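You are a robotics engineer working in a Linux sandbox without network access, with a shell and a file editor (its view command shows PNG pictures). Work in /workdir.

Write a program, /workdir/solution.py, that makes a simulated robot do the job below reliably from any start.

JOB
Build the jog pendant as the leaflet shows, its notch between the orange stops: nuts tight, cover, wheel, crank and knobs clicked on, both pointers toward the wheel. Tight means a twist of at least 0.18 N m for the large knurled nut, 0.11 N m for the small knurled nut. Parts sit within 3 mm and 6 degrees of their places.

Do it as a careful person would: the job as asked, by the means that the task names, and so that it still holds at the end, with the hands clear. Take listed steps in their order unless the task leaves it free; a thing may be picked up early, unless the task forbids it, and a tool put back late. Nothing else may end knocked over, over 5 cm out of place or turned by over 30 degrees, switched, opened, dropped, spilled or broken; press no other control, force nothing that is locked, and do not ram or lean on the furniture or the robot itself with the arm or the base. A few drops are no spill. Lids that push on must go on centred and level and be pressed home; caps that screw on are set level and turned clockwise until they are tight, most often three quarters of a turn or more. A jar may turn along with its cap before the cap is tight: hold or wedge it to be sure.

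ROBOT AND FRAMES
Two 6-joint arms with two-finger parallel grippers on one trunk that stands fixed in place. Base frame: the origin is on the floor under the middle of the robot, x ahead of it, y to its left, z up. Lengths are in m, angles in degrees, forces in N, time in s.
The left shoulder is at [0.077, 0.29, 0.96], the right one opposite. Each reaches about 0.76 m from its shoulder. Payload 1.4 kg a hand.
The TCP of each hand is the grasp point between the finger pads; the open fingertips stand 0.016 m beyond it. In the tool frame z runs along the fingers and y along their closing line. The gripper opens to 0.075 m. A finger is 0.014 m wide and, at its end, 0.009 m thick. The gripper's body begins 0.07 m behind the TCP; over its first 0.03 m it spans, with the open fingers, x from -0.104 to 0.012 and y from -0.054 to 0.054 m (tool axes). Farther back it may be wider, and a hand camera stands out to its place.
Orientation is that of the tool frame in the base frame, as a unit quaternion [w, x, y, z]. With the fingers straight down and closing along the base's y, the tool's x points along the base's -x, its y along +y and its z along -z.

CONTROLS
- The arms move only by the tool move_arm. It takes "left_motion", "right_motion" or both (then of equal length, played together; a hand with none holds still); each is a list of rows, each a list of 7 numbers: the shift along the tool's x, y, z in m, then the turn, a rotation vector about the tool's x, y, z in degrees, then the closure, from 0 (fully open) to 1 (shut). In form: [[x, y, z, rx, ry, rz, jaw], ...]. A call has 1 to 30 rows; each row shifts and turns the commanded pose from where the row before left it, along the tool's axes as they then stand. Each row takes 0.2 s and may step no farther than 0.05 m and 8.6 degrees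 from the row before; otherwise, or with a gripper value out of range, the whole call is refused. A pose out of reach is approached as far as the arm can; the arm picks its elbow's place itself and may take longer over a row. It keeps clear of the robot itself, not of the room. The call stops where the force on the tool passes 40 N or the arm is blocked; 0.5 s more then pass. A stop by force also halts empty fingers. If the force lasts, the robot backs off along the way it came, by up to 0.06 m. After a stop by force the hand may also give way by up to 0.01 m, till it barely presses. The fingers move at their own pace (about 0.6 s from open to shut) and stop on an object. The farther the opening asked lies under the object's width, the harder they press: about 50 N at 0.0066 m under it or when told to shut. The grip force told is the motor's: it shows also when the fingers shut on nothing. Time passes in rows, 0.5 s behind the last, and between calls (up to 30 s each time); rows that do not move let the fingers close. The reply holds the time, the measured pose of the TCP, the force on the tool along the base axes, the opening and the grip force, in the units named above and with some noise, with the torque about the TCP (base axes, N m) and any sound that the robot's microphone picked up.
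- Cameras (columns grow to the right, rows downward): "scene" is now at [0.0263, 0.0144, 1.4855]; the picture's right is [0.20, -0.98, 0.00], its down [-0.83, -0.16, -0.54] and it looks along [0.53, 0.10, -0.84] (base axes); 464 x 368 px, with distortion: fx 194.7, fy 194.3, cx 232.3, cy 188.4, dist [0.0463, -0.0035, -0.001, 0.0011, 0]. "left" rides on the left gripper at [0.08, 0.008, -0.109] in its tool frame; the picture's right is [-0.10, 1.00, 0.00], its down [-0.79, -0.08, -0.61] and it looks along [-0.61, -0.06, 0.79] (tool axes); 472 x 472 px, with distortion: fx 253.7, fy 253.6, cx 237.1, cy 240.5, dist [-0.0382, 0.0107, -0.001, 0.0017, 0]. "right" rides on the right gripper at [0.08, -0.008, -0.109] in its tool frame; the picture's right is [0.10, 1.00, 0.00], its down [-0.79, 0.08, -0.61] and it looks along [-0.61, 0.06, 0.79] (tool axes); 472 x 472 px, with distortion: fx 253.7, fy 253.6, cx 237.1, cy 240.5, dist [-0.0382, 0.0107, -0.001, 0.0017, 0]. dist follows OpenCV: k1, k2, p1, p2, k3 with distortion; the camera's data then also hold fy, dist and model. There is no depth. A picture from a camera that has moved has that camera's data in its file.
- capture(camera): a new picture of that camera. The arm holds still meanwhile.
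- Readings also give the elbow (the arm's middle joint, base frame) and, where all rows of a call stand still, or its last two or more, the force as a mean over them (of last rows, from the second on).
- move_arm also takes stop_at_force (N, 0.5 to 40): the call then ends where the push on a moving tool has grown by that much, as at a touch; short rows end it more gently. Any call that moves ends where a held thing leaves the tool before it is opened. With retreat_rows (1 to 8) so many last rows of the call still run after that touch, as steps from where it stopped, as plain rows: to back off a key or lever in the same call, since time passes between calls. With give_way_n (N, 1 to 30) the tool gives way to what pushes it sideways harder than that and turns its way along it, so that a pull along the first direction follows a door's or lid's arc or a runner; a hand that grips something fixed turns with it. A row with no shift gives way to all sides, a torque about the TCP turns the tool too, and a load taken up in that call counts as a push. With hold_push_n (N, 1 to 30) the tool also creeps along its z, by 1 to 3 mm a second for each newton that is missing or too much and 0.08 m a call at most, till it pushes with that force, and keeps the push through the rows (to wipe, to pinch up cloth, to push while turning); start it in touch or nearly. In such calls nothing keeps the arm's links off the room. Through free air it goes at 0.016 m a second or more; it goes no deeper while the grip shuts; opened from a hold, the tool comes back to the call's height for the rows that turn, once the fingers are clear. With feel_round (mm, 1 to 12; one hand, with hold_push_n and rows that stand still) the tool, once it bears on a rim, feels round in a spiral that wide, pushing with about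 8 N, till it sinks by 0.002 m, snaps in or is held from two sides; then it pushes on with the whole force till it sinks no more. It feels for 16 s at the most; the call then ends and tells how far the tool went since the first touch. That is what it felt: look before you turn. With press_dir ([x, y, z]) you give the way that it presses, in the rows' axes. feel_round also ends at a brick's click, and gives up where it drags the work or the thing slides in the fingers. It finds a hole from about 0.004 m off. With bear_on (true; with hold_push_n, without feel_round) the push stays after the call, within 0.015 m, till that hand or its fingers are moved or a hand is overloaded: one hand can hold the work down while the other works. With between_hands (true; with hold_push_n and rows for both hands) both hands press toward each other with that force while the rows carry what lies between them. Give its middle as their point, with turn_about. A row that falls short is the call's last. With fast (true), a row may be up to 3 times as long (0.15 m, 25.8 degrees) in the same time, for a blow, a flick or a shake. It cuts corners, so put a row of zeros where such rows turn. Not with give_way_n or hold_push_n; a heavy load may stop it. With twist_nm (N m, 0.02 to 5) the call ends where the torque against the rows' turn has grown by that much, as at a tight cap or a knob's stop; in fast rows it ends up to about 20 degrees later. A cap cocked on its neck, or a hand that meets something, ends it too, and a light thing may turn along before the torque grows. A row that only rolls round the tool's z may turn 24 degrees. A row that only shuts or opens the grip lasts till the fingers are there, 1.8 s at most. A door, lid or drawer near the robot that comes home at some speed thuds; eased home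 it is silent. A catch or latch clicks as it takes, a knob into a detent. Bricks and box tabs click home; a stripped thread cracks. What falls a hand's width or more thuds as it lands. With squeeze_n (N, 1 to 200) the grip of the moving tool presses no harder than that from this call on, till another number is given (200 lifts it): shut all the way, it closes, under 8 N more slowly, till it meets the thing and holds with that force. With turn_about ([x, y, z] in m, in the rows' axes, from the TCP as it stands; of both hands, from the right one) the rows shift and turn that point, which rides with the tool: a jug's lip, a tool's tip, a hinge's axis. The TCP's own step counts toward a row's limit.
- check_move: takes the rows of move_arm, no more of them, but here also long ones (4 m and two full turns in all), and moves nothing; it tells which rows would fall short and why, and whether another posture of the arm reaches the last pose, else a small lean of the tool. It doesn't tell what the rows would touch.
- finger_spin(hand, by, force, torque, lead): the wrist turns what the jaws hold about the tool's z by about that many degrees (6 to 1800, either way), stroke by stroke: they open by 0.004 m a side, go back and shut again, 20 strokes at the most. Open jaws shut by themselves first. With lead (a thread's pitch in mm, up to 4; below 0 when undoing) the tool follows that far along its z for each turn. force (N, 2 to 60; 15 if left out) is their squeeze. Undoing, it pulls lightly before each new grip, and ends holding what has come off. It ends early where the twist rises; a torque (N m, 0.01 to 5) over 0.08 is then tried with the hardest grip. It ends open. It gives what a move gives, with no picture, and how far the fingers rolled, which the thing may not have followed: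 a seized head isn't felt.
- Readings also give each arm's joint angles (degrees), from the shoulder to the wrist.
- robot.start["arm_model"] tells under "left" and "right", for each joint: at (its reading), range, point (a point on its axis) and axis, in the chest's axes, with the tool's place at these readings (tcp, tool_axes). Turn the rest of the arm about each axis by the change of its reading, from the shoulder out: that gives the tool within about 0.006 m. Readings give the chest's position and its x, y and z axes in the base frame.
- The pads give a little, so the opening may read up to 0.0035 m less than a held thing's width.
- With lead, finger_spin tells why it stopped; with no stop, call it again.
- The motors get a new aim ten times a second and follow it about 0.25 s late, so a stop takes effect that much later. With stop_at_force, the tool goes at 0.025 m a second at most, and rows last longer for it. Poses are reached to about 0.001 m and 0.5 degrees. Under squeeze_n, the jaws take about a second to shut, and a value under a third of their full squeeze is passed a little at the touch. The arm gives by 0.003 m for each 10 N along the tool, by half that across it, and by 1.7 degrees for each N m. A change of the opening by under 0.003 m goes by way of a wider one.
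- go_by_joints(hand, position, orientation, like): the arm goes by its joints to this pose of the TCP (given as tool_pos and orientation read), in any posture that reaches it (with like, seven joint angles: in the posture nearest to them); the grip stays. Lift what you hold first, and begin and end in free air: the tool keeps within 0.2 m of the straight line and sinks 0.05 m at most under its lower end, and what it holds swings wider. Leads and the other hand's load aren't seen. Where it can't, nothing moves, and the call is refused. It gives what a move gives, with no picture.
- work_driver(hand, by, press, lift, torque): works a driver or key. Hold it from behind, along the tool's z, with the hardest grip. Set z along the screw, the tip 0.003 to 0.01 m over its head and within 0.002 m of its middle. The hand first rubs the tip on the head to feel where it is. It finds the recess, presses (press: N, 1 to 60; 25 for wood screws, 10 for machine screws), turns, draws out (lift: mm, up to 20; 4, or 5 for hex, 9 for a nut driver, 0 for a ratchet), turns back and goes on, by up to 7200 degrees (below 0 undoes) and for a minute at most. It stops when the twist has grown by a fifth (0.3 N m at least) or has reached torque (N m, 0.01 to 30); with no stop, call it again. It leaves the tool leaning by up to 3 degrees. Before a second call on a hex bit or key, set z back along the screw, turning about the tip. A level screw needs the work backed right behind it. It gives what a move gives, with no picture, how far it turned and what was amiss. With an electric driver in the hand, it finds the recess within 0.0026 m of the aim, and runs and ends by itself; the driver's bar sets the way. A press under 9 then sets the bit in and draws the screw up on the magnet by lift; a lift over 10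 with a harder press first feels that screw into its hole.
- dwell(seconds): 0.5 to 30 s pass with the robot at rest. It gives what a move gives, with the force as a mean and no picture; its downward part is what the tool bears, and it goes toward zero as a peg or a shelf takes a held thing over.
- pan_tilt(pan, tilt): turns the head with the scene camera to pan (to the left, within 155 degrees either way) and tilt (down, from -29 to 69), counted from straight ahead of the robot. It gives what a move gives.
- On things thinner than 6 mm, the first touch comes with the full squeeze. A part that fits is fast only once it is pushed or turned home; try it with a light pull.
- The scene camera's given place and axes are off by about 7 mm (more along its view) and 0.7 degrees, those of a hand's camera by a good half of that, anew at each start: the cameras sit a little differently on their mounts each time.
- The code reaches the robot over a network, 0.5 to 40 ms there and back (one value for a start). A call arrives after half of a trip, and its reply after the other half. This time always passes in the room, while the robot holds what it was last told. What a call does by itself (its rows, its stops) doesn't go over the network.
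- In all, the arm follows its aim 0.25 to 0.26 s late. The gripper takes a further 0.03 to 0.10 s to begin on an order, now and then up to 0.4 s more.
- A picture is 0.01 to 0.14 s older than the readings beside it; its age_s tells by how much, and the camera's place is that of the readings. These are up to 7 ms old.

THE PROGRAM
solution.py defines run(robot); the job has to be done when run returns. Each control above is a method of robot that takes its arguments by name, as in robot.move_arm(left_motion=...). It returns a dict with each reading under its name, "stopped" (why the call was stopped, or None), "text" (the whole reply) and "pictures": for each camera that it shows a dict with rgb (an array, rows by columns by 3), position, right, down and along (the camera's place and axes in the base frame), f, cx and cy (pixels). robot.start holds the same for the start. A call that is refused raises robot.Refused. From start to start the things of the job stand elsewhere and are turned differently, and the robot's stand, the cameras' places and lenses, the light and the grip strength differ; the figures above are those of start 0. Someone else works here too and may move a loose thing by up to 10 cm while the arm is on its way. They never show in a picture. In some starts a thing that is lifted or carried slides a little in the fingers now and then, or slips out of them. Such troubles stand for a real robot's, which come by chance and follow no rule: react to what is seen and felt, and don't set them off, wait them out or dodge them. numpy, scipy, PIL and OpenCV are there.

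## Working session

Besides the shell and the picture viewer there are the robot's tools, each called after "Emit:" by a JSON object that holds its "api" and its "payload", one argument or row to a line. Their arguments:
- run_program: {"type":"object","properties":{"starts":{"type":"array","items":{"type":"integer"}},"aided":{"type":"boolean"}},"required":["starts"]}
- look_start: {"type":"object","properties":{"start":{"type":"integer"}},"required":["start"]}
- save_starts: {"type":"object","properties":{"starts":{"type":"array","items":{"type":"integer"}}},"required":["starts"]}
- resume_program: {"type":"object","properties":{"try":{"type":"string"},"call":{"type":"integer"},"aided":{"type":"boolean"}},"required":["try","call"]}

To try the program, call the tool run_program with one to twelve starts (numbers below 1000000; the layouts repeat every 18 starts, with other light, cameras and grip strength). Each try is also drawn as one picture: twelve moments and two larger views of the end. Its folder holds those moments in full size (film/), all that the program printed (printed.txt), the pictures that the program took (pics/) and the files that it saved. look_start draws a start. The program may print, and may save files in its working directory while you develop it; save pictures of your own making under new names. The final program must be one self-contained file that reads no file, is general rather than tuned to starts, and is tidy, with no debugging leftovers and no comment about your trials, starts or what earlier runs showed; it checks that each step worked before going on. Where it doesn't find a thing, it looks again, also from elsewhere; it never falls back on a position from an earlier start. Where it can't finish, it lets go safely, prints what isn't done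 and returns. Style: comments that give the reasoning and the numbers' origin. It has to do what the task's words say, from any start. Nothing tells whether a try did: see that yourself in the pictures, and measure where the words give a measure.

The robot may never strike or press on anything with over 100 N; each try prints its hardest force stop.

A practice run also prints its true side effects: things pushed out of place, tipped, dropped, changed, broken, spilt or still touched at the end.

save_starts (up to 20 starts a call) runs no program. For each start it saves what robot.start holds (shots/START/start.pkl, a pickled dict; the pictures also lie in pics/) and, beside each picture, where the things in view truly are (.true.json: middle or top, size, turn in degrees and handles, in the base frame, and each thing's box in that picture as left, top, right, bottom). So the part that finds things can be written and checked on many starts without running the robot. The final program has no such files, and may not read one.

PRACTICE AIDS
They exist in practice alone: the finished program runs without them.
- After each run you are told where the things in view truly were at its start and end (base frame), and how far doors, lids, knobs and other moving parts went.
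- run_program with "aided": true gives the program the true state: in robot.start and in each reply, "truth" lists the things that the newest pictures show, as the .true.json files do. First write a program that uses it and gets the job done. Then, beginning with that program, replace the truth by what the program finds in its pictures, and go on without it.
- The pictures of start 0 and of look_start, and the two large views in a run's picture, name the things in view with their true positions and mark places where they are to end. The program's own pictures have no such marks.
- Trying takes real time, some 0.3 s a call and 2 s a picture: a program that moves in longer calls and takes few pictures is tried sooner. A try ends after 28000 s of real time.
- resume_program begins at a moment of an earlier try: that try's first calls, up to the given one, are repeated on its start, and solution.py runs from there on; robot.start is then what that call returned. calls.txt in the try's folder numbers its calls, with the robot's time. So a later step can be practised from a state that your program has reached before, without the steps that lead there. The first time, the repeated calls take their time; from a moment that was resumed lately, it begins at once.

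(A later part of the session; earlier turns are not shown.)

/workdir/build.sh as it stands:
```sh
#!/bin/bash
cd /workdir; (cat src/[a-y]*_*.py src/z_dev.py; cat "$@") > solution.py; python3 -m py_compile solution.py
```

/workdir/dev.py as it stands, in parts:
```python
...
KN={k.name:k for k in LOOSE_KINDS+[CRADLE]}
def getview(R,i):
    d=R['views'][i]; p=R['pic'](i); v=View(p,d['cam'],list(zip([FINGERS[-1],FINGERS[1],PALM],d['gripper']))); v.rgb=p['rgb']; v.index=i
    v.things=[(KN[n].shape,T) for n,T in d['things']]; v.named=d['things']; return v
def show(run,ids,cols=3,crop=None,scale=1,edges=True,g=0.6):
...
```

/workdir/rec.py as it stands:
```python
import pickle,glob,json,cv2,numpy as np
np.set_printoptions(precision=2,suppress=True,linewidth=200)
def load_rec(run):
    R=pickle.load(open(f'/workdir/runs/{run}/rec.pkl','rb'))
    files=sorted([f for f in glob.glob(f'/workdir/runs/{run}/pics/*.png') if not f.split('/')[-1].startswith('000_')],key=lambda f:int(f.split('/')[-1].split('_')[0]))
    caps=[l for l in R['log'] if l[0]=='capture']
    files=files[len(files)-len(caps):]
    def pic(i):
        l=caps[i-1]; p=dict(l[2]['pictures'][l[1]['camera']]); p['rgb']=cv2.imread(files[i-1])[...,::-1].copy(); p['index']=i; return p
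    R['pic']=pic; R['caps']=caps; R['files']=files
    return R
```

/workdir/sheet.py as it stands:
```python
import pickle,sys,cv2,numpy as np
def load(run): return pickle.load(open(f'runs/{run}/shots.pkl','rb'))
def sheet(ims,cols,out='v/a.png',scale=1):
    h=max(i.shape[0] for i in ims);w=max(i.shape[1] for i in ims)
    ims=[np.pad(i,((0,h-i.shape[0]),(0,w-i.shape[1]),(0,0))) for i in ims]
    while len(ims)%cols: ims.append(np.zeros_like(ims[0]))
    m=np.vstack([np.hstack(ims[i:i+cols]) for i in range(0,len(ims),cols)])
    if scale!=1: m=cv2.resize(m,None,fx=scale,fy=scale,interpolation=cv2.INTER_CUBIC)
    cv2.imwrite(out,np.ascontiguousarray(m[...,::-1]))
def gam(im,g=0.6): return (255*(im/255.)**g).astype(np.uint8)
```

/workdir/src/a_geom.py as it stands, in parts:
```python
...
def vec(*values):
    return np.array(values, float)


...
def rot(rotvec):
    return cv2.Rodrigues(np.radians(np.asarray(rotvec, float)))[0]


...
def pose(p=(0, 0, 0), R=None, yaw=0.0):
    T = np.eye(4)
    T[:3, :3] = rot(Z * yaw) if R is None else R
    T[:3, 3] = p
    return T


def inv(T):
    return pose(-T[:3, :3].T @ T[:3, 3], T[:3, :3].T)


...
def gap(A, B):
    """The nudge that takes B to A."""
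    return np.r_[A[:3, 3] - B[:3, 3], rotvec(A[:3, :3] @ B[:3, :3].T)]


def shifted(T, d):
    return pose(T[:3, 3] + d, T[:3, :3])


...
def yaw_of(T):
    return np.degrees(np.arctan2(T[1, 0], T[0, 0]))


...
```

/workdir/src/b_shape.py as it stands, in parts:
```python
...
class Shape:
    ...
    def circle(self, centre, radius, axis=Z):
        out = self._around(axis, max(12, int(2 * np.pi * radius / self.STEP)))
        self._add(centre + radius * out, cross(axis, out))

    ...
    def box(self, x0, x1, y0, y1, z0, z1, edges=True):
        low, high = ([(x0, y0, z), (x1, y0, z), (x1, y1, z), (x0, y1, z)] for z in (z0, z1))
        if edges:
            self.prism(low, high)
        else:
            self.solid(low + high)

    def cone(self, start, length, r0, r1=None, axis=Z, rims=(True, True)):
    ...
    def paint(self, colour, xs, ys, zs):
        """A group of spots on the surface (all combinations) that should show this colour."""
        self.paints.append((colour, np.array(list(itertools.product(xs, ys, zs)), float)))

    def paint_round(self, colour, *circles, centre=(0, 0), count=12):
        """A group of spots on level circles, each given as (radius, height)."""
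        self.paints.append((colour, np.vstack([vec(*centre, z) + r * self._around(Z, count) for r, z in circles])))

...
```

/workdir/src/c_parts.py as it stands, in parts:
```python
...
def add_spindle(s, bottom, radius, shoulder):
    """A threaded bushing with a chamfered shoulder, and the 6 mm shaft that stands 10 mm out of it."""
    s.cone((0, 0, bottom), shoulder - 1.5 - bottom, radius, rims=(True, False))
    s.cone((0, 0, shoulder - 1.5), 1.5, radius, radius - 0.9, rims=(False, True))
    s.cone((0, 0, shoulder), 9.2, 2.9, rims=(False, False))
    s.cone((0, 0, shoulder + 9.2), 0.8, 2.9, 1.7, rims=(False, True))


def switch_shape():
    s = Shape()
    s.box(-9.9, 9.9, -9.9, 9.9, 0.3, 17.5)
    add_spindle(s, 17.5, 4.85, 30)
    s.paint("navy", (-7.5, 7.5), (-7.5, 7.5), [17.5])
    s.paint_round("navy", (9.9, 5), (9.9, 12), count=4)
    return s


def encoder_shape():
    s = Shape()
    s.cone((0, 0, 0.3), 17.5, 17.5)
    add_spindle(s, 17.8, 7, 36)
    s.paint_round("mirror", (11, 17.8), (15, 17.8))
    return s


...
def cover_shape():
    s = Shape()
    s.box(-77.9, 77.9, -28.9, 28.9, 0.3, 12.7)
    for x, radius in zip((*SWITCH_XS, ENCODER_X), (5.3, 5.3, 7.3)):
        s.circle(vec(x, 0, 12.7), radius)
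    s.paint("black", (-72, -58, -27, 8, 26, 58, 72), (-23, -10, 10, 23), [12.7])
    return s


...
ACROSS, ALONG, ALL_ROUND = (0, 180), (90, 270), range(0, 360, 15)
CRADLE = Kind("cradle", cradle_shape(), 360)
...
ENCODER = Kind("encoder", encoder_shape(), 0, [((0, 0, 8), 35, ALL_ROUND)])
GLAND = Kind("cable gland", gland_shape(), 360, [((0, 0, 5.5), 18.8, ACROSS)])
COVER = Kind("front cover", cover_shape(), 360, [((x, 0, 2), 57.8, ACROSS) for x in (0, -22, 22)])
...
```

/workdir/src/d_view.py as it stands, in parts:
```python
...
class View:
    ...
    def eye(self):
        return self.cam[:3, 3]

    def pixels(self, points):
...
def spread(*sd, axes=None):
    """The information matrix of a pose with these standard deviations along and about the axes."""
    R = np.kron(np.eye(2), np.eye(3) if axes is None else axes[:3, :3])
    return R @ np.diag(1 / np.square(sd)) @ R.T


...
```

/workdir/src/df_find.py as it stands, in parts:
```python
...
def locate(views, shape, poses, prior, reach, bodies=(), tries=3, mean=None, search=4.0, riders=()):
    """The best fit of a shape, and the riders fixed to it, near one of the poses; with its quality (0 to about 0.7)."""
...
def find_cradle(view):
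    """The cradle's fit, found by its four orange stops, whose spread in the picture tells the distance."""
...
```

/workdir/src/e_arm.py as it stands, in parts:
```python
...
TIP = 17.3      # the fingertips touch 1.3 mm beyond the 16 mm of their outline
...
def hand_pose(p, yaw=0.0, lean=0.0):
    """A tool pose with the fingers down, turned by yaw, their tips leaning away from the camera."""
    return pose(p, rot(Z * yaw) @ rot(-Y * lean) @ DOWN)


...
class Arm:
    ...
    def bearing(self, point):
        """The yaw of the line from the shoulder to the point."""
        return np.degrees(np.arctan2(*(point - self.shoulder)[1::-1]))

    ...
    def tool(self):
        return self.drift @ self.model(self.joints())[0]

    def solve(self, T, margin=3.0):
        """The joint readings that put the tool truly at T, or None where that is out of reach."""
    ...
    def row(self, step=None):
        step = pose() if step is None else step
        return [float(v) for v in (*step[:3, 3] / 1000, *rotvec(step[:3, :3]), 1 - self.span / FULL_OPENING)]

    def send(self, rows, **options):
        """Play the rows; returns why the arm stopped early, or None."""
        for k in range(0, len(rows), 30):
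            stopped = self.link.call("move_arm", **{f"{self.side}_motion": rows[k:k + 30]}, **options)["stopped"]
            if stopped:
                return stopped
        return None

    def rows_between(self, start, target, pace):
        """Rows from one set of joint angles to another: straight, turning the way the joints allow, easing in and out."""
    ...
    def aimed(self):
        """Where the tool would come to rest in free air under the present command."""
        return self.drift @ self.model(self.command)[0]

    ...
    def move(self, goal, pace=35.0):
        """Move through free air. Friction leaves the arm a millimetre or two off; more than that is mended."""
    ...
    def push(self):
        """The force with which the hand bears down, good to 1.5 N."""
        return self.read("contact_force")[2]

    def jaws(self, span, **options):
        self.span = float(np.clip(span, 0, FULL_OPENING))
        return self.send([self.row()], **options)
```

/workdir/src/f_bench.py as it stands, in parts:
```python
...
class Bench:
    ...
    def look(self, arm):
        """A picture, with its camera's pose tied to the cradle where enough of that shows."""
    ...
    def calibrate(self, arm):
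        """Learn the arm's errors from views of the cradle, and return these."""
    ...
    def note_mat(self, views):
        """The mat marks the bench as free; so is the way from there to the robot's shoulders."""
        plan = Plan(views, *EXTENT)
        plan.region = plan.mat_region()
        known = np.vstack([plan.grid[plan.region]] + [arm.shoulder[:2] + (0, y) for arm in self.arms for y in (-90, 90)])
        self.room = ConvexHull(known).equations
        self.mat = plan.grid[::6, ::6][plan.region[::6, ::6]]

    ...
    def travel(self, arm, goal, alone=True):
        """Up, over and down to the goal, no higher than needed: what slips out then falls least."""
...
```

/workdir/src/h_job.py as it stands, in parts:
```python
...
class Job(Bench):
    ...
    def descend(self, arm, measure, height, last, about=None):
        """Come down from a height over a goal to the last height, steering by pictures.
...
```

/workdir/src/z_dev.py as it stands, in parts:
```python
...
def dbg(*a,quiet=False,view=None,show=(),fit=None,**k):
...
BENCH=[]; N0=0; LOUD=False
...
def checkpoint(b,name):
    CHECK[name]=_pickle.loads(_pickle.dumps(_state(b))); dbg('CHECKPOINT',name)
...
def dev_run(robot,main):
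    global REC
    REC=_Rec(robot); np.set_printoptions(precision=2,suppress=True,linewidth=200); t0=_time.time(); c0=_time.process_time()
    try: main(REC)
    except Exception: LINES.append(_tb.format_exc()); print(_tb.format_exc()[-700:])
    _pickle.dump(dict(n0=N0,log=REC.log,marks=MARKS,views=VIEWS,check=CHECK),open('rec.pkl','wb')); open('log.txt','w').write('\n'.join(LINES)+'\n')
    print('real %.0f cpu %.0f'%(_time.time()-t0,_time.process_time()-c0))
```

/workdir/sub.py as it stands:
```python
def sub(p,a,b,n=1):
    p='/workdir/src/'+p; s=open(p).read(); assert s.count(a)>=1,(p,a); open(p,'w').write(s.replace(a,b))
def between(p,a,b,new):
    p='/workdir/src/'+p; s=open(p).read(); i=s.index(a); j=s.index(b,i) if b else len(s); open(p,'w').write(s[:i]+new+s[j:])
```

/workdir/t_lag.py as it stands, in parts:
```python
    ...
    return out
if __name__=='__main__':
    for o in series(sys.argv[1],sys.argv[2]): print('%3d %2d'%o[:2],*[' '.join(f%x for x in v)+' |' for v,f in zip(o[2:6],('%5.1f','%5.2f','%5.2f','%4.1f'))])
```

View /workdir/v/a.png

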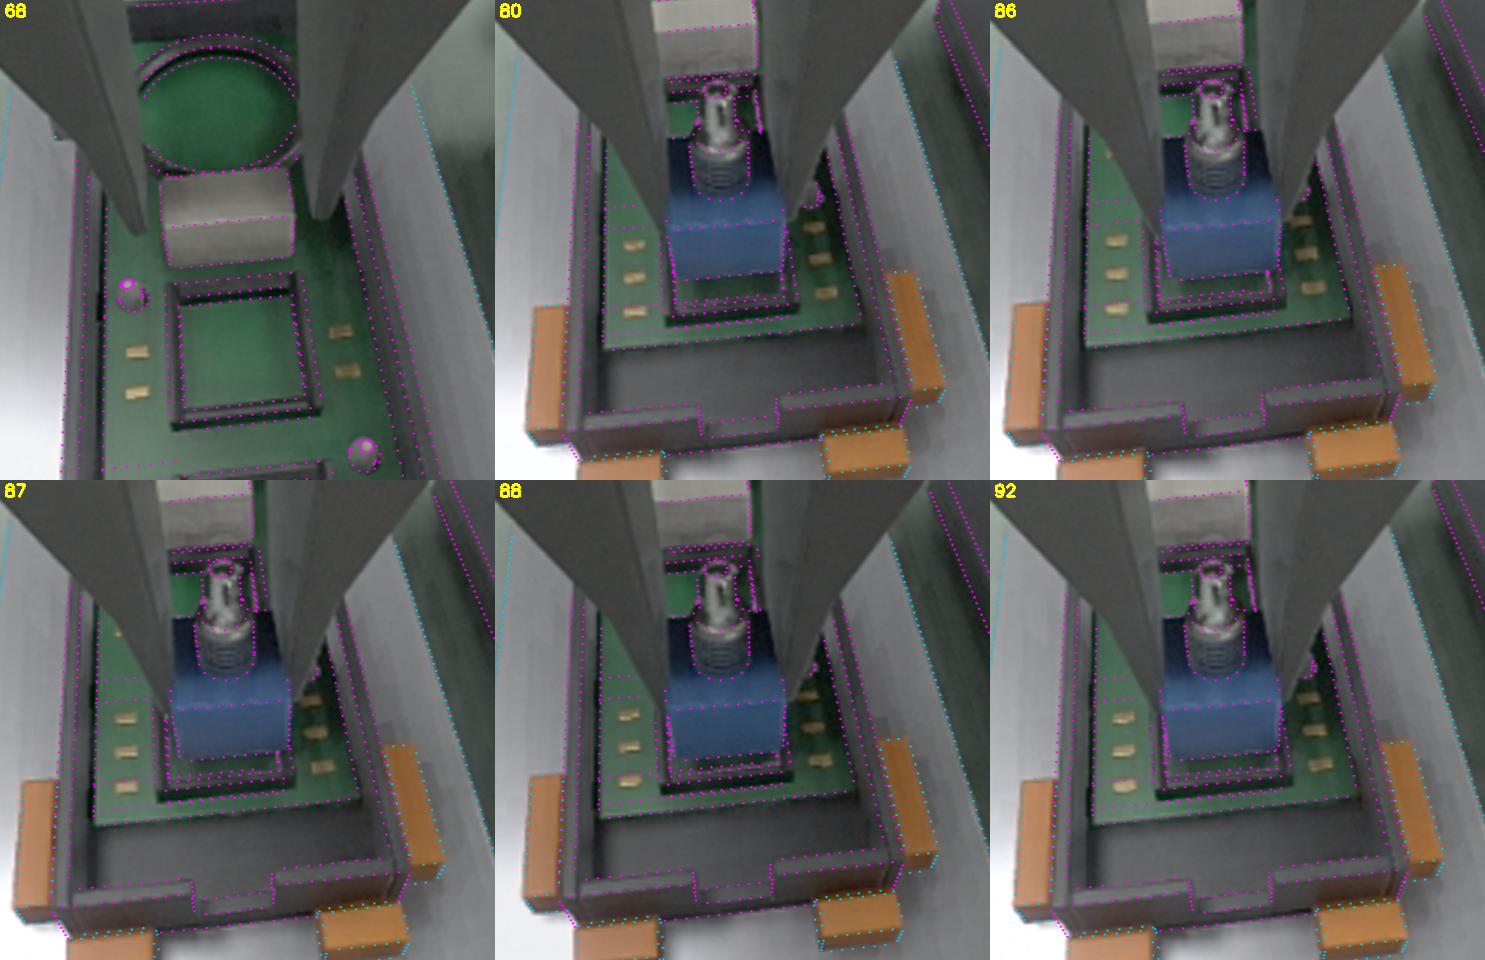

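```bash
cd /workdir && ./lg 015_start13 150 400 "hover\|offset\| hold \|descend" | cut -c1-120; ./lg 015_start5 150 400 "hover\|offset\| hold \|descend" | cut -c1-120;  python3 - <<'E'
from dev import *
R=load_rec('015_start1'); show(R,[68,80],cols=2,crop=(165,150,305,280),scale=5.4,edges=False,g=0.5)
E
```

```text
150 251s standing board [-2.7 -0.1 -8.2 0.2 0.2 -0.1] 5.60
152 255s wiggled board [-2.4 -0.1 -8.5 0.6 0.5 -0.1] 4.80
160 265s standing board [-0.6 0.6 0.3 1.1 0.4 0.1] 2.70
164 270s seated board 0.43 [0.3 -0.3 -0.3 -1.2 -0.8 -0.0] [6.4 0.1 21.7] #73
169 278s inspect rotary switch 0.59 [0 0.7 -0.3 -0.1 0.2 89.7] tilt 0.17 [125.8 72.6 19.6] #75
169 278s errand near switch left 0.38 yaw -85.29 lean 0.00 open 33.80
181 295s down [0.4 -0.8 -3.8 0.6 0.2 0.7] tips 12.32 -0.40
182 296s grip 18.60 19.80
195 311s standing near switch [-1.8 1.7 -5.0 0.5 0.2 0.0] 4.80
197 315s wiggled near switch [-2.2 1.3 -5.0 0.4 0.8 0.1] 5.50
205 324s standing near switch [-0.6 1.5 -5.1 0.9 0.3 -0.1] 5.40
207 328s wiggled near switch [-0.8 1.4 -5.1 1.1 0.2 -0.1] 5.60
215 336s standing near switch [0.2 -0.6 -0.8 -0.5 0.2 0.1] 4.40
219 340s seated near switch 0.57 [-0.5 0.9 1.5 0.5 0.1 89.9] [-44.3 0.9 24.8] #96
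224 351s inspect rotary switch 0.51 [-1.4 4.4 0.9 0.2 0.2 -0.3] tilt 0.29 [-72.7 280.4 20.7] #98
224 351s errand far switch left 0.10 yaw 18.85 lean 0.00 open 33.80
234 362s down [-0.3 0.9 -0.1 -0.1 0.3 0.2] tips 8.38 0.00
235 363s grip 18.70 19.80
248 380s standing far switch [-0.7 1.8 -4.7 0.3 0.7 0.2] 4.60
250 384s wiggled far switch [-0.6 1.9 -4.6 1.2 0.4 -0.1] 3.60
260 396s standing far switch [0.4 -0.2 -0.3 0.2 0.6 0.2] 3.80
264 402s seated far switch 0.52 [-0.6 0.3 0.7 -0.3 0.5 89.4] [-10.4 0.3 24.0] #115
270 413s inspect encoder 0.54 [-1.9 4.8 -0.7 0.6 0.2 0.4] tilt 0.71 [52.8 321.0 23.4] #117
270 413s errand encoder left 0.00 yaw 4.40 lean 0.00 open 49
278 423s down [0.9 0.4 0.8 -0.1 0 0.2] tips 7.28 1.00
279 425s grip 34.20 35
293 443s standing encoder [-0.2 1.0 -0.3 0.6 0.2 0.2] 1.60
297 448s seated encoder 0.61 [0.1 0.1 1.7 -0.6 0.1 -45.1] [46.3 0.2 25.0] #127
304 461s inspect cable gland 0.58 [-1.4 -0.7 1.4 0.1 0 -0.3] tilt 0.07 [67.4 197.5 7.4] #129
304 461s errand gland left 2.59 yaw 90.07 lean 0.00 open 32.80
151 249s seated board 0.45 [0 -0.5 -0.5 -0.6 -0.8 -0.2] [5.7 -0.6 21.3] #68
156 257s inspect rotary switch 0.62 [-0.7 -0.9 0 0.2 0 89.0] tilt 0.32 [124.2 102.9 19.6] #70
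156 257s errand near switch left 0.12 yaw 41.42 lean 0.00 open 33.80
168 270s down [0.2 -0.5 -0.8 -0.1 0.2 -0.1] tips 7.41 0.10
169 271s grip 18.60 19.80
184 291s standing near switch [-0.3 0.2 -0.3 -0.1 -0.4 0.3] 4.70
188 296s seated near switch 0.59 [-0.4 -0.1 1.9 0 -0.2 90.0] [-44.9 -0.7 24.8] #82
194 306s inspect rotary switch 0.53 [0.7 1.2 0.4 0 0.2 0.6] tilt 0.31 [149.5 293.9 19.5] #84
194 306s errand far switch left 0.38 yaw 85.78 lean 0.00 open 33.80
204 317s down [0.1 -1.0 -0.8 -0.1 -0.3 -0.2] tips 8.02 1.20
205 318s grip 18.60 19.80
220 336s standing far switch [-0.1 -0.2 -1.8 0.2 -0.1 -0.2] 4.80
224 342s seated far switch 0.59 [0.1 0.1 1.7 0 0.2 -0.1] [-10.5 -0.5 24.6] #96
231 353s inspect encoder 0.53 [-0.9 3.2 1.1 0.3 0.1 0.5] tilt 0.69 [123.7 357.9 25.0] #98
231 353s errand encoder left 3.50 yaw -77.55 lean 20.00 open 49
243 371s down [-2.0 0 -3.5 0.4 0.4 0.5] tips 9.56 1.40
244 374s grip 34.00 35
257 390s standing encoder [0.2 2.5 -5.2 -0.2 -0.4 -0.0] 3.90
259 394s wiggled encoder [0.3 2.2 -4.9 0.9 -0.6 -0.4] 3.70
273 408s standing encoder [0.7 -0.1 -1.9 1.3 0.1 -0.4] 4.90
277 412s seated encoder 0.65 [-0.6 -1.1 4.5 0.7 0.5 105.4] [44.8 -1.9 27.4] #117
282 422s inspect cable gland 0.52 [-0.7 2.8 0 0.1 0 -0.7] tilt 0.18 [150.7 224.7 6.8] #119
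282 422s errand gland left 1.73 yaw -7.07 lean 10.00 open 32.80
298 438s down [-0.1 1.2 5.5 0 0.2 0.0] tips -0.63 1.60
299 439s grip 17.50 18.80
314 458s standing gland [-1.0 0 -11.0 -0.1 0.1 0.7] 16.40
316 462s wiggled gland [-2.1 0.6 -10.9 0.5 0.1 0.3] 15.20
```

View /workdir/v/a.png

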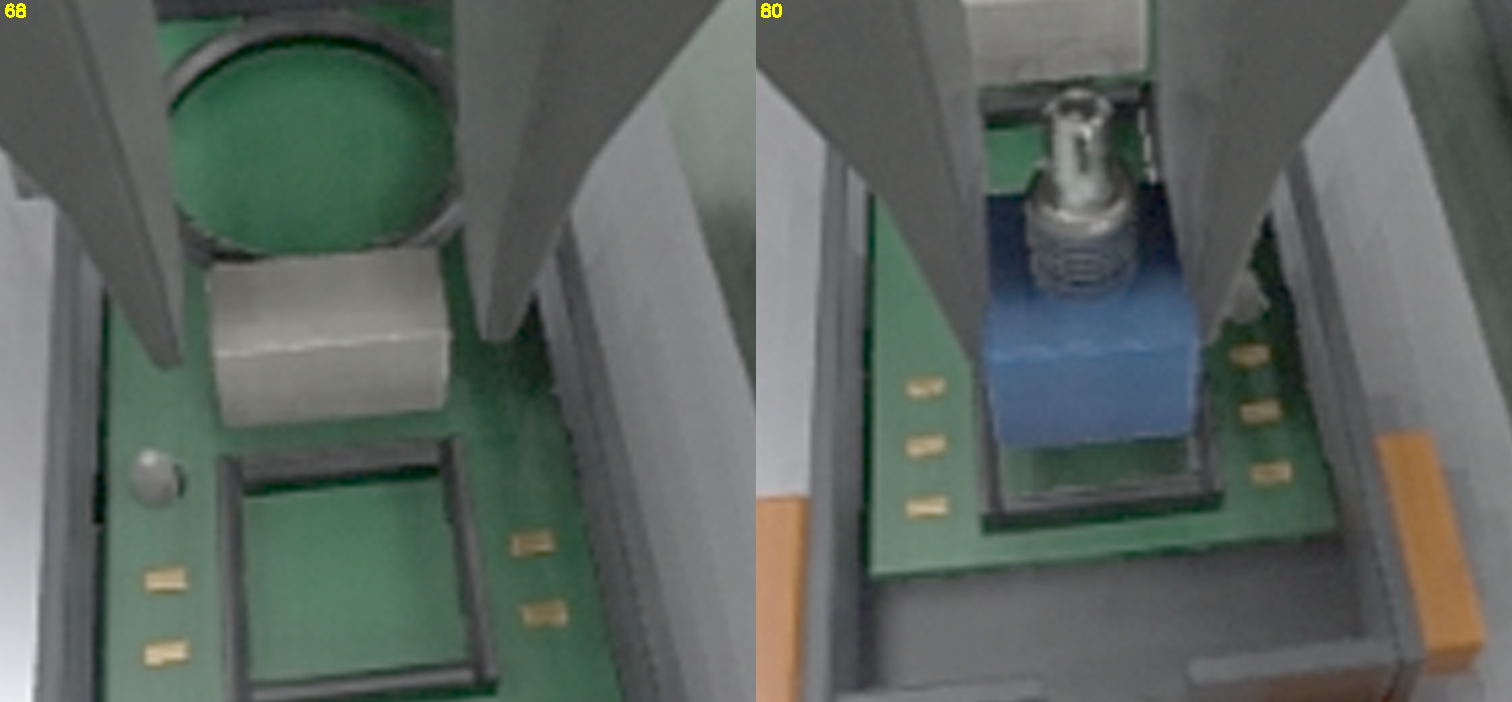

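```bash
cd /workdir && cat > t_arm2.py <<'E'
def main(robot):
    b=Job(robot); BENCH[:]=[b]
    b.find_cradle(); arm=b.arms[0]; b.note_mat(b.calibrate(arm)); checkpoint(b,'cal')
    arm.jaws(20); rng=np.random.default_rng(0)
    def at():
        v=b.look(arm); return v.cam@inv(arm.mount)
    def rows(d,n=1,**o):
        R=arm.tool()[:3,:3]; goal=shifted(arm.aimed(),vec(*d)); q=arm.solve(goal,.5)
        r=arm.rows_between(arm.command,q,np.linalg.norm(d)/n if np.linalg.norm(d)/n<4 else 3.99); arm.command=q; return arm.send(r,**o)
    G0=hand_pose([-10,0,14+TIP]); R=rot(Z*-arm.bearing(G0[:3,3]))
    b.travel(arm,shifted(G0,Z*20))
    res={}
    for trial in range(5):
        for name in ('c2.5','c1','c0.5','s2','s3','hp'):
            G=shifted(G0,np.r_[rng.uniform(-6,6,2),0]); arm.move(shifted(G,Z*14))
            b.descend(arm,lambda:gap(G,at()),14,4); pre=gap(arm.tool(),G)
            if name[0]=='c': rows((0,0,-10),int(10/float(name[1:])))
            if name=='s2': [rows((0,0,-2)) for _ in range(5)]
            if name=='s3': [rows((0,0,-3.3),1) for _ in range(3)]
            if name=='hp':
                arm.send([arm.row()]*6,hold_push_n=3); arm.command=arm.solve(shifted(arm.tool(),-Z*(2*arm.push()+1)),.5)
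            post=gap(at(),G); res.setdefault(name,[]).append(np.r_[R@pre[:3],R@post[:3],arm.push()])
            dbg('X',name,res[name][-1])
    for name,v in res.items():
        v=np.array(v); print(name,'pre',v[:,:3].mean(0),v[:,:2].std(0),'post',v[:,3:].mean(0),v[:,3:5].std(0))
    for depth in (4,10):
        for d in (X,Y):
            arm.move(shifted(G0,Z*10)); rows((0,0,-10-depth),8); p0=at(); out=[]
            for s in [1]*6+[-1]*10:
                rows(R.T@d*2*s); out.append((R@gap(at(),p0)[:3])@d)
            dbg('S',depth,d,np.array(out),arm.push())
def run(robot): dev_run(robot,main)
E
./build.sh t_arm2.py
```

```text
(no output)
```

Emit:
{"api": "run_program", "payload": {
  "starts": [1,5]
}}

```text
start 1: the program ran to its end; ended at 463 s after 584 calls; force stops 0; side effects: jog cradle is still touched; picture: runs/016_start1/film.png
truly, at the start (base frame, m): back shell middle [0.447, 0.16, 0.749], turned -92.0 degrees; circuit board middle [0.407, 0.379, 0.749], turned -96.0 degrees; round encoder middle [0.577, 0.355, 0.763], turned 45.0 degrees; rotary switch middle [0.516, 0.251, 0.76], turned -25.0 degrees; rotary switch middle [0.615, 0.25, 0.76], turned 113.0 degrees; cable gland middle [0.586, 0.181, 0.747], turned 9.0 degrees; scale ring middle [0.377, -0.298, 0.75], turned -162.0 degrees; front cover middle [0.419, -0.071, 0.746], turned -89.0 degrees; large knurled nut middle [0.534, -0.072, 0.744], turned 126.0 degrees; hand wheel middle [0.544, -0.162, 0.747], turned -93.0 degrees; crank handle middle [0.438, -0.229, 0.753], turned -153.0 degrees; small knurled nut middle [0.48, -0.251, 0.744], turned -54.0 degrees; small knurled nut middle [0.437, -0.143, 0.744], turned 173.0 degrees; selector knob middle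 [0.595, -0.041, 0.748], turned -173.0 degrees; selector knob middle [0.485, -0.147, 0.748], turned 54.0 degrees; assembly cradle middle [0.45, 0.03, 0.752], turned -90.0 degrees
truly, at the end (base frame, m): back shell middle [0.447, 0.16, 0.749], turned -92.0 degrees; circuit board middle [0.407, 0.379, 0.749], turned -96.0 degrees; rotary switch middle [0.615, 0.25, 0.76], turned 113.0 degrees; cable gland middle [0.586, 0.181, 0.747], turned 9.0 degrees; scale ring middle [0.377, -0.298, 0.75], turned -162.0 degrees; front cover middle [0.419, -0.071, 0.746], turned -89.0 degrees; large knurled nut middle [0.534, -0.072, 0.744], turned 126.0 degrees; hand wheel middle [0.544, -0.162, 0.747], turned -93.0 degrees; small knurled nut middle [0.48, -0.251, 0.744], turned -54.0 degrees; small knurled nut middle [0.437, -0.143, 0.744], turned 173.0 degrees; selector knob middle [0.595, -0.041, 0.748], turned -173.0 degrees; selector knob middle [0.485, -0.147, 0.748], turned 54.0 degrees; assembly cradle middle [0.45, 0.03, 0.752], turned -90.0 degrees; board rest middle [0.425, 0.24, 0.748], turned -90.0 degrees; ring peg middle [0.385, -0.175, 0.748], turned -90.0 degrees; crank block middle [0.375, -0.254, 0.747], turned -80.0 degrees
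c2.5 pre [-0.1  -0.34  4.03] [0.39 0.71] post [1.4  0.1  0.6  1.76] [0.62 1.03]
c1 pre [ 0.1  -0.05  4.03] [0.4  0.49] post [ 0.49 -0.09  0.24  2.4 ] [0.55 0.43]
c0.5 pre [-0.35  0.18  4.44] [0.22 0.75] post [0.63 0.26 0.42 2.  ] [0.82 0.72]
s2 pre [ 0.13 -0.59  4.95] [0.44 0.83] post [ 0.57 -0.68  0.34  2.52] [0.97 0.97]
s3 pre [-0.09  0.18  5.75] [0.33 0.82] post [0.37 0.27 0.43 2.46] [0.82 0.72]
hp pre [-0.12 -0.69  4.57] [0.48 0.28] post [ 1.3  -0.69  0.3   3.18] [0.55 0.33]
real 378 cpu 37

start 5: the program ran to its end; ended at 444 s after 520 calls; force stops 0; side effects: jog cradle is still touched; picture: runs/016_start5/film.png
truly, at the start (base frame, m): back shell middle [0.39, 0.247, 0.749], turned -100.0 degrees; circuit board middle [0.395, 0.4, 0.762], turned -133.0 degrees; round encoder middle [0.526, 0.483, 0.763], turned -7.0 degrees; rotary switch middle [0.524, 0.233, 0.76], turned 132.0 degrees; cable gland middle [0.547, 0.351, 0.747], turned -97.0 degrees; scale ring middle [0.563, -0.16, 0.743], turned -112.0 degrees; front cover middle [0.402, 0.019, 0.746], turned -88.0 degrees; large knurled nut middle [0.407, -0.092, 0.744], turned 103.0 degrees; hand wheel middle [0.48, -0.075, 0.747], turned 59.0 degrees; crank handle middle [0.528, 0.12, 0.753], turned 140.0 degrees; small knurled nut middle [0.405, -0.193, 0.744], turned -79.0 degrees; small knurled nut middle [0.481, -0.217, 0.744], turned 121.0 degrees; selector knob middle [0.513, 0.038, 0.748], turned -102.0 degrees; selector knob middle [0.576, 0.048, 0.748], turned -90.0 degrees; handwheel pendant middle [0.41, -0.618, 1.022], turned -94.0 degrees; assembly cradle middle [0.4, 0.13, 0.752], turned -90.0 degrees
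truly, at the end (base frame, m): back shell middle [0.39, 0.247, 0.749], turned -100.0 degrees; rotary switch middle [0.524, 0.233, 0.76], turned 132.0 degrees; cable gland middle [0.547, 0.351, 0.747], turned -97.0 degrees; scale ring middle [0.563, -0.16, 0.743], turned -112.0 degrees; front cover middle [0.402, 0.019, 0.746], turned -88.0 degrees; large knurled nut middle [0.407, -0.092, 0.744], turned 103.0 degrees; hand wheel middle [0.48, -0.075, 0.747], turned 59.0 degrees; crank handle middle [0.528, 0.12, 0.753], turned 140.0 degrees; small knurled nut middle [0.405, -0.193, 0.744], turned -79.0 degrees; small knurled nut middle [0.481, -0.217, 0.744], turned 121.0 degrees; selector knob middle [0.513, 0.038, 0.748], turned -102.0 degrees; selector knob middle [0.576, 0.048, 0.748], turned -90.0 degrees; assembly cradle middle [0.4, 0.13, 0.752], turned -90.0 degrees; ring peg middle [0.335, -0.075, 0.748], turned -90.0 degrees; board rest middle [0.354, 0.348, 0.748], turned -82.0 degrees; crank block middle [0.33, -0.16, 0.747], turned -90.0 degrees
c2.5 pre [ 0.42 -0.09  4.6 ] [0.4  0.47] post [ 0.63 -0.04  0.4   4.42] [0.93 0.54]
c1 pre [-0.21 -0.2   4.05] [0.52 0.35] post [-0.38 -0.26  0.33  4.02] [0.38 0.38]
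c0.5 pre [ 0.01 -0.07  3.21] [0.64 0.26] post [-0.05 -0.24  0.39  4.86] [0.95 0.28]
s2 pre [ 0.41 -0.7   4.73] [0.38 0.43] post [ 0.02 -0.36  0.33  4.  ] [0.57 0.46]
s3 pre [0.   0.4  4.48] [0.38 0.62] post [0.16 0.39 0.39 3.92] [0.87 0.59]
hp pre [-0.31 -0.39  3.93] [0.31 0.56] post [ 0.41 -0.42  0.24  4.08] [0.79 0.59]
real 347 cpu 34
```

```bash
cd /workdir && ./lg 016_start1 | grep " S "; ./lg 016_start5 | grep " S "; ./lg 016_start5 | grep " X c1\| X c0.5" | cut -c1-90
```

```text
479 410s S 4 [1.0 0 0.0] [0.1 0.2 0.4 1.5 3.3 5.7 5.6 5.5 5.4 5.3 5.1 5.0 4.8 4.6 4.5 4.4] 2.30
514 428s S 4 [0 1.0 0.0] [0 0 0.1 0.2 0.3 0.4 0.4 0.4 0.3 0.3 0.2 0.2 0.1 0 -0.2 -0.3] 4.40
549 446s S 10 [1.0 0 0.0] [0.1 0.3 0.4 0.5 0.6 0.8 0.7 0.6 0.5 0.3 0.3 0.1 0 -0.1 -0.3 -0.5] 6.00
584 463s S 10 [0 1.0 0.0] [0 0.1 0.2 0.3 0.4 0.5 0.5 0.5 0.5 0.4 0.4 0.2 0.1 0 -0.1 -0.2] 6.00
415 388s S 4 [1.0 0 0.0] [1.2 3.4 5.7 7.6 10.0 11.5 11.4 11.3 11.1 10.7 9.0 8.4 6.8 5.1 2.2 0.0] -1.10
450 407s S 4 [0 1.0 0.0] [1.3 1.3 1.5 1.6 1.8 2.7 2.7 2.7 2.7 2.7 2.5 2.3 2.2 2.0 1.9 0.9] 2.30
485 426s S 10 [1.0 0 0.0] [0.1 0.1 0.3 0.4 0.6 0.8 0.8 0.7 0.6 0.5 0.3 0.2 0.1 0 -0.2 -0.2] 5.30
520 444s S 10 [0 1.0 0.0] [0.1 0.1 0.3 0.4 0.5 0.8 0.8 0.8 0.8 0.7 0.5 0.3 0.2 0.1 0 -0.1] 5.20
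54 62s X c1 [-0.6 -0.4 2.4 -0.8 -0.3 0.1 4.7]
68 79s X c0.5 [0.8 0 3.3 0.4 -0.1 0.4 4.8]
118 124s X c1 [-0.5 -0.4 6.8 0.2 -0.2 0.4 2.7]
130 139s X c0.5 [-0.5 0.2 3.5 -0.7 -0.7 0.3 4.8]
189 193s X c1 [-0.8 0.5 0.5 -0.8 0.4 0.5 6.8]
204 212s X c0.5 [-0.3 -0.5 2.1 0.3 -0.4 0.4 4.7]
266 267s X c1 [0.5 -0.5 6.1 -0.3 -0.6 0.4 2.1]
274 278s X c0.5 [0.8 -0.2 5.8 1.3 -0.1 0.5 4.4]
328 323s X c1 [0.4 -0.2 4.4 -0.3 -0.6 0.2 3.8]
338 335s X c0.5 [-0.7 0.2 1.4 -1.5 0.1 0.3 5.6]
```

```bash
cd /workdir && ./lg 015_start13 304 400 | cut -c1-120; ./lg 015_start5 282 400 "offset" | cut -c1-120;  python3 - <<'E'
from dev import *
import sheet as S
ims=[]
for run,ids in (('015_start13',[130,131,132]),('015_start5',[125,127,131])):
    show(run,ids,cols=3,crop=(155,130,320,290),scale=3); ims.append(cv2.imread('v/a.png'))
cv2.imwrite('v/a.png',np.vstack(ims))
E
```

```text
304 461s inspect cable gland 0.58 [-1.4 -0.7 1.4 0.1 0 -0.3] tilt 0.07 [67.4 197.5 7.4] #129
304 461s errand gland left 2.59 yaw 90.07 lean 0.00 open 32.80
308 468s hover 0.36 [66.9 197.0 0.0] #130
308 468s descend 16.32 [-2.4 -1.0 -0.6 0 0.4 -0.9]
310 469s hover 0.34 [66.5 196.7 0.5] #131
310 469s descend 11.32 [0.1 -0.5 0.6 0.1 0.1 0.2]
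312 471s hover 0.24 [66.5 196.7 0.5] #132
282 422s inspect cable gland 0.52 [-0.7 2.8 0 0.1 0 -0.7] tilt 0.18 [150.7 224.7 6.8] #119
282 422s errand gland left 1.73 yaw -7.07 lean 10.00 open 32.80
286 427s hover 0.57 [151.1 221.0 -1.0] #120
286 427s descend 16.39 [0 -4.7 -3.8 -0.1 0.1 0.2]
288 429s hover 0.50 [152.1 221.3 -0.2] #121
288 429s descend 11.39 [-1.5 -1.8 -1.4 -0.1 0.5 -0.2]
290 430s hover 0.32 [151.5 220.4 -0.5] #122
290 430s descend 11.39 [3.3 0.5 5.4 0 -0.4 0.1]
292 432s hover 0.41 [151.6 221.4 -0.1] #123
292 432s descend 11.39 [1.2 0.4 0.4 0 -0.2 0.0]
294 433s hover 0.48 [151.9 220.4 -0.1] #124
294 433s descend 11.39 [-0.7 1.1 -1.3 0 0.3 -0.1]
296 436s hover 0.40 [151.3 222.2 -0.6] #125
296 436s descend 11.39 [-0.2 1.2 6.9 -0.1 0.3 -0.0]
298 438s hover 0.32 [151.6 221.4 -0.6] #126
298 438s down [-0.1 1.2 5.5 0 0.2 0.0] tips -0.63 1.60
299 439s grip 17.50 18.80
300 439s hold 0.27 [0 0 0 0 0 -0.0] open 17.50 #127
302 440s hold 0.26 [0 0 0 0 0.0 -0.0] open 17.50 #128
308 452s hold 0.28 [0 0 0 0 0 -0.0] open 17.50 #129
308 452s descend 24 [1.6 0.9 0.1 -0.4 0 -0.4]
310 454s hold 0.28 [0 0 0 0 0.0 -0.0] open 17.50 #130
310 454s descend 19 [1.5 0.7 -0.1 -0.2 0 -0.2]
312 455s hold 0.26 [0 0 0 0 0 -0.0] open 17.50 #131
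312 455s descend 15 [-0.1 0.7 1.0 -0.3 0.2 0.4]
314 458s hold 0.26 [0 0 0 0 0 -0.0] open 17.50 #132
314 458s standing gland [-1.0 0 -11.0 -0.1 0.1 0.7] 16.40
316 462s hold 0.26 [0 0 0 0 0 -0.0] open 17.50 #133
316 462s wiggled gland [-2.1 0.6 -10.9 0.5 0.1 0.3] 15.20
318 466s hold 0.29 [0 0 0 0 0.0 -0.0] open 17.50 #134
318 466s descend 20 [-1.4 0.1 -0.3 0 -0.6 0.2]
320 467s hold 0.27 [0 0 0 0 0.0 -0.0] open 17.50 #135
320 467s descend 15 [-2.0 -0.8 -2.1 0.3 0.1 0.0]
322 469s hold 0.27 [0 0 0 0 0 0.0] open 17.50 #136
322 469s descend 15 [-2.3 -0.2 -2.6 0.3 0.6 -0.5]
324 472s hold 0.25 [0 0 0 0 0 -0.0] open 17.50 #137
```

View /workdir/v/a.png

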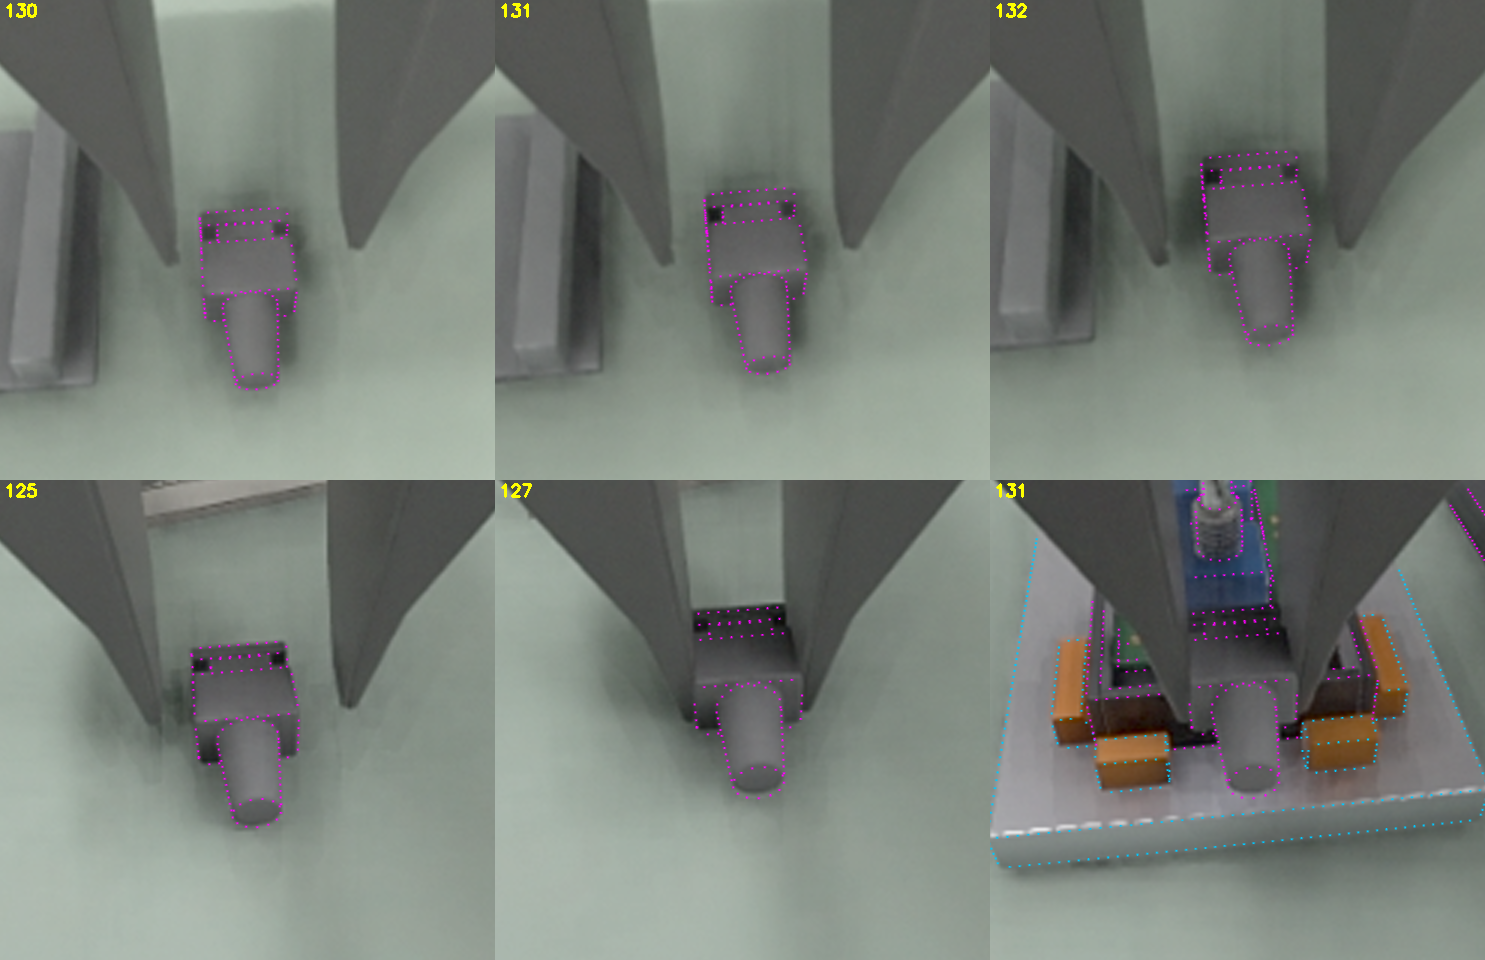

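```bash
cd /workdir && cat > t_bias.py <<'E'
from dev import *
import sys,collections
Z0={'back shell':14,'circuit board':21.2,'rotary switch':22.9,'encoder':22.9}
res=collections.defaultdict(list)
for run in sys.argv[1:]:
    R=load_rec(run); ids=sorted(R['views'])
    for i in ids[45::2]:
        v=getview(R,i)
        if np.linalg.norm(v.eye[:2])>160 or v.eye[2]>260: continue
        others=lambda k:[b for j,b in enumerate(v.things) if j!=k]
        f=locate([v],CRADLE.shape,[pose()],spread(3,3,3,1,1,1),3,others(0),mean=pose())
        if f.quality<.45 or f.count<100: continue
        v.cam=inv(f.T)@v.cam
        for k,(n,T) in enumerate(v.named):
            if n in Z0 and np.abs(T[:2,3]).max()<50 and abs(T[1,3])<3 and abs(T[2,3]-Z0[n])<3:
                T0=pose([T[0,3],T[1,3],Z0[n]],yaw=yaw_of(T))
                g=locate([v],KN[n].shape,[T0],spread(5,5,5,.1,.1,2),3,others(k))
                if g.quality>.35 and g.count>50: res[n,run].append(np.r_[g.T[:3,3]-(T0[0,3]*(n=='rotary switch'),0,Z0[n]),g.quality,np.sqrt(np.linalg.inv(g.information[:3,:3])[2,2])])
for k,v in sorted(res.items()): v=np.array(v); print(k,len(v),np.median(v,0),v[:,:3].std(0))
E
python3 t_bias.py 015_start1 015_start5 015_start13 013_start1 013_start7
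```

```text
('back shell', '013_start1') 8 [-0.41  0.08  1.04  0.58  0.25] [0.94 0.7  1.1 ]
('back shell', '013_start7') 6 [0.07 0.13 0.98 0.65 0.18] [0.43 0.63 0.77]
('back shell', '015_start1') 20 [-0.57 -0.12  1.6   0.59  0.25] [0.15 0.14 0.25]
('back shell', '015_start13') 22 [0.08 0.11 0.7  0.65 0.14] [0.3  0.13 0.48]
('back shell', '015_start5') 19 [-0.5  -0.47  1.1   0.61  0.17] [0.22 0.13 0.25]
('circuit board', '013_start1') 8 [5.47 0.1  1.56 0.54 0.22] [1.51 1.44 1.71]
('circuit board', '013_start7') 5 [ 6.51 -0.22  0.61  0.6   0.19] [0.66 0.46 0.15]
('circuit board', '015_start1') 18 [ 5.14 -0.72  1.82  0.51  0.22] [0.26 0.13 0.31]
('circuit board', '015_start13') 16 [ 6.45 -0.13  0.9   0.6   0.18] [0.41 0.46 0.34]
('circuit board', '015_start5') 13 [ 6.01 -1.05  0.6   0.5   0.2 ] [0.54 0.17 0.59]
('encoder', '015_start13') 1 [45.03 -1.3   2.28  0.51  0.55] [0. 0. 0.]
('encoder', '015_start5') 1 [44.9  -0.32  2.76  0.56  0.57] [0. 0. 0.]
('rotary switch', '013_start1') 6 [-0.55  0.41  1.83  0.55  0.78] [1.12 0.37 0.53]
('rotary switch', '013_start7') 5 [-1.07  1.01  1.76  0.58  0.75] [0.97 0.4  0.33]
('rotary switch', '015_start13') 11 [-0.21 -0.4   2.74  0.59  0.78] [0.7  0.73 1.07]
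('rotary switch', '015_start5') 17 [ 1.32 -1.24  2.3   0.59  0.89] [0.82 0.19 0.54]
```

```bash
cd /workdir
python3 - <<'E'
from sub import *
sub('c_parts.py','28.85','29.05'); sub('c_parts.py','26.2','26.35'); sub('c_parts.py','24.7','24.85')
sub('c_parts.py','s.box(-9.9, 9.9, -9.9, 9.9, 0.3, 17.5)\n    add_spindle(s, 17.5, 4.85, 30)','s.box(-10.05, 10.05, -10.05, 10.05, 0.3, 17.6)\n    add_spindle(s, 17.6, 4.95, 30)')
sub('c_parts.py','s.paint("navy", (-7.5, 7.5), (-7.5, 7.5), [17.5])\n    s.paint_round("navy", (9.9, 5), (9.9, 12), count=4)','s.paint("navy", (-7.5, 7.5), (-7.5, 7.5), [17.6])\n    s.paint_round("navy", (10.05, 5), (10.05, 12), count=4)')
sub('c_parts.py','s.cone((0, 0, 0.3), 17.5, 17.5)\n    add_spindle(s, 17.8, 7, 36)','s.cone((0, 0, 0.3), 17.5, 17.8)\n    add_spindle(s, 17.8, 7.1, 36)')
sub('c_parts.py','s.box(-77.9, 77.9, -28.9, 28.9, 0.3, 12.7)','s.box(-78, 78, -29.05, 29.05, 0.3, 12.7)')
sub('c_parts.py','[((0, 0, 5.5), 18.8, ACROSS)]','[((-2, 0, 6), 18.8, ACROSS)]')
E
python3 t_bias.py 015_start1 015_start5 015_start13 013_start1 013_start7
```

```text
('back shell', '013_start1') 8 [-0.12  0.02  0.39  0.62  0.24] [1.15 1.43 1.41]
('back shell', '013_start7') 6 [0.05 0.08 0.42 0.65 0.17] [0.42 0.73 0.68]
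('back shell', '015_start1') 20 [-0.36 -0.11  0.76  0.61  0.26] [0.11 0.14 0.25]
('back shell', '015_start13') 22 [0.15 0.04 0.28 0.64 0.15] [0.43 0.16 0.39]
('back shell', '015_start5') 19 [-0.29 -0.46  0.45  0.67  0.17] [0.41 0.11 0.22]
('circuit board', '013_start1') 8 [5.49 0.16 1.37 0.54 0.23] [1.95 0.95 1.45]
('circuit board', '013_start7') 5 [ 6.52 -0.19  0.71  0.61  0.19] [0.66 0.42 0.13]
('circuit board', '015_start1') 18 [ 5.08 -0.66  1.86  0.51  0.22] [0.27 0.13 0.33]
('circuit board', '015_start13') 16 [6.51 0.18 0.92 0.62 0.19] [0.49 0.44 0.59]
('circuit board', '015_start5') 13 [ 6.05 -0.97  0.67  0.5   0.2 ] [0.5  0.16 0.64]
('encoder', '015_start13') 1 [45.43 -1.99  1.35  0.52  0.55] [0. 0. 0.]
('encoder', '015_start5') 1 [45.19 -0.34  1.46  0.55  0.57] [0. 0. 0.]
('rotary switch', '013_start1') 6 [0.15 0.13 1.1  0.55 0.79] [0.96 0.3  0.85]
('rotary switch', '013_start7') 5 [-0.15  0.25  0.33  0.59  0.75] [0.38 0.33 0.29]
('rotary switch', '015_start13') 11 [ 0.44 -0.58  0.96  0.58  0.8 ] [0.86 0.39 1.03]
('rotary switch', '015_start5') 17 [ 1.16 -1.13  0.29  0.58  0.91] [0.61 0.21 0.99]
```

```bash
cd /workdir && cat > t_ortho.py <<'E'
from dev import *
def anchored(run,ids):
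    R=load_rec(run); out=[]
    for i in ids:
        if i not in R['views']: continue
        v=getview(R,i)
        f=locate([v],CRADLE.shape,[pose()],spread(3,3,3,1,1,1),3,v.things[1:],mean=pose())
        if f.quality<.45 or f.count<100: continue
        v.cam=inv(f.T)@v.cam; out.append(v)
    return out
def ortho(v,z,x0=-80,x1=80,y0=-32,y1=32,s=9):
    g=np.stack(np.meshgrid(np.arange(x0,x1,1/s),np.arange(y1,y0,-1/s)),-1); P=np.dstack([g,np.full(g.shape[:2],z)])
    im=np.ascontiguousarray(gam(cv2.remap(v.rgb,np.float32(v.pixels(P)),None,cv2.INTER_CUBIC),.55))
    for x in range(int(np.ceil(x0/10))*10,int(x1),10):
        for y in range(int(np.ceil(y0/10))*10,int(y1),10): cv2.circle(im,(int((x-x0)*s),int((y1-y)*s)),1,(255,0,0) if x==0 or y==0 else (255,255,0),-1)
    cv2.putText(im,'%d eye %s'%(v.index,v.eye.round(0)),(4,16),0,.55,(255,255,0),2)
    return im
if __name__=='__main__':
    vs=anchored('015_start13',[73,84])+anchored('015_start5',[75])
    sheet([ortho(v,22.9,y0=-28,y1=28) for v in vs],1)
E
python3 t_ortho.py
```

```text
(no output)
```

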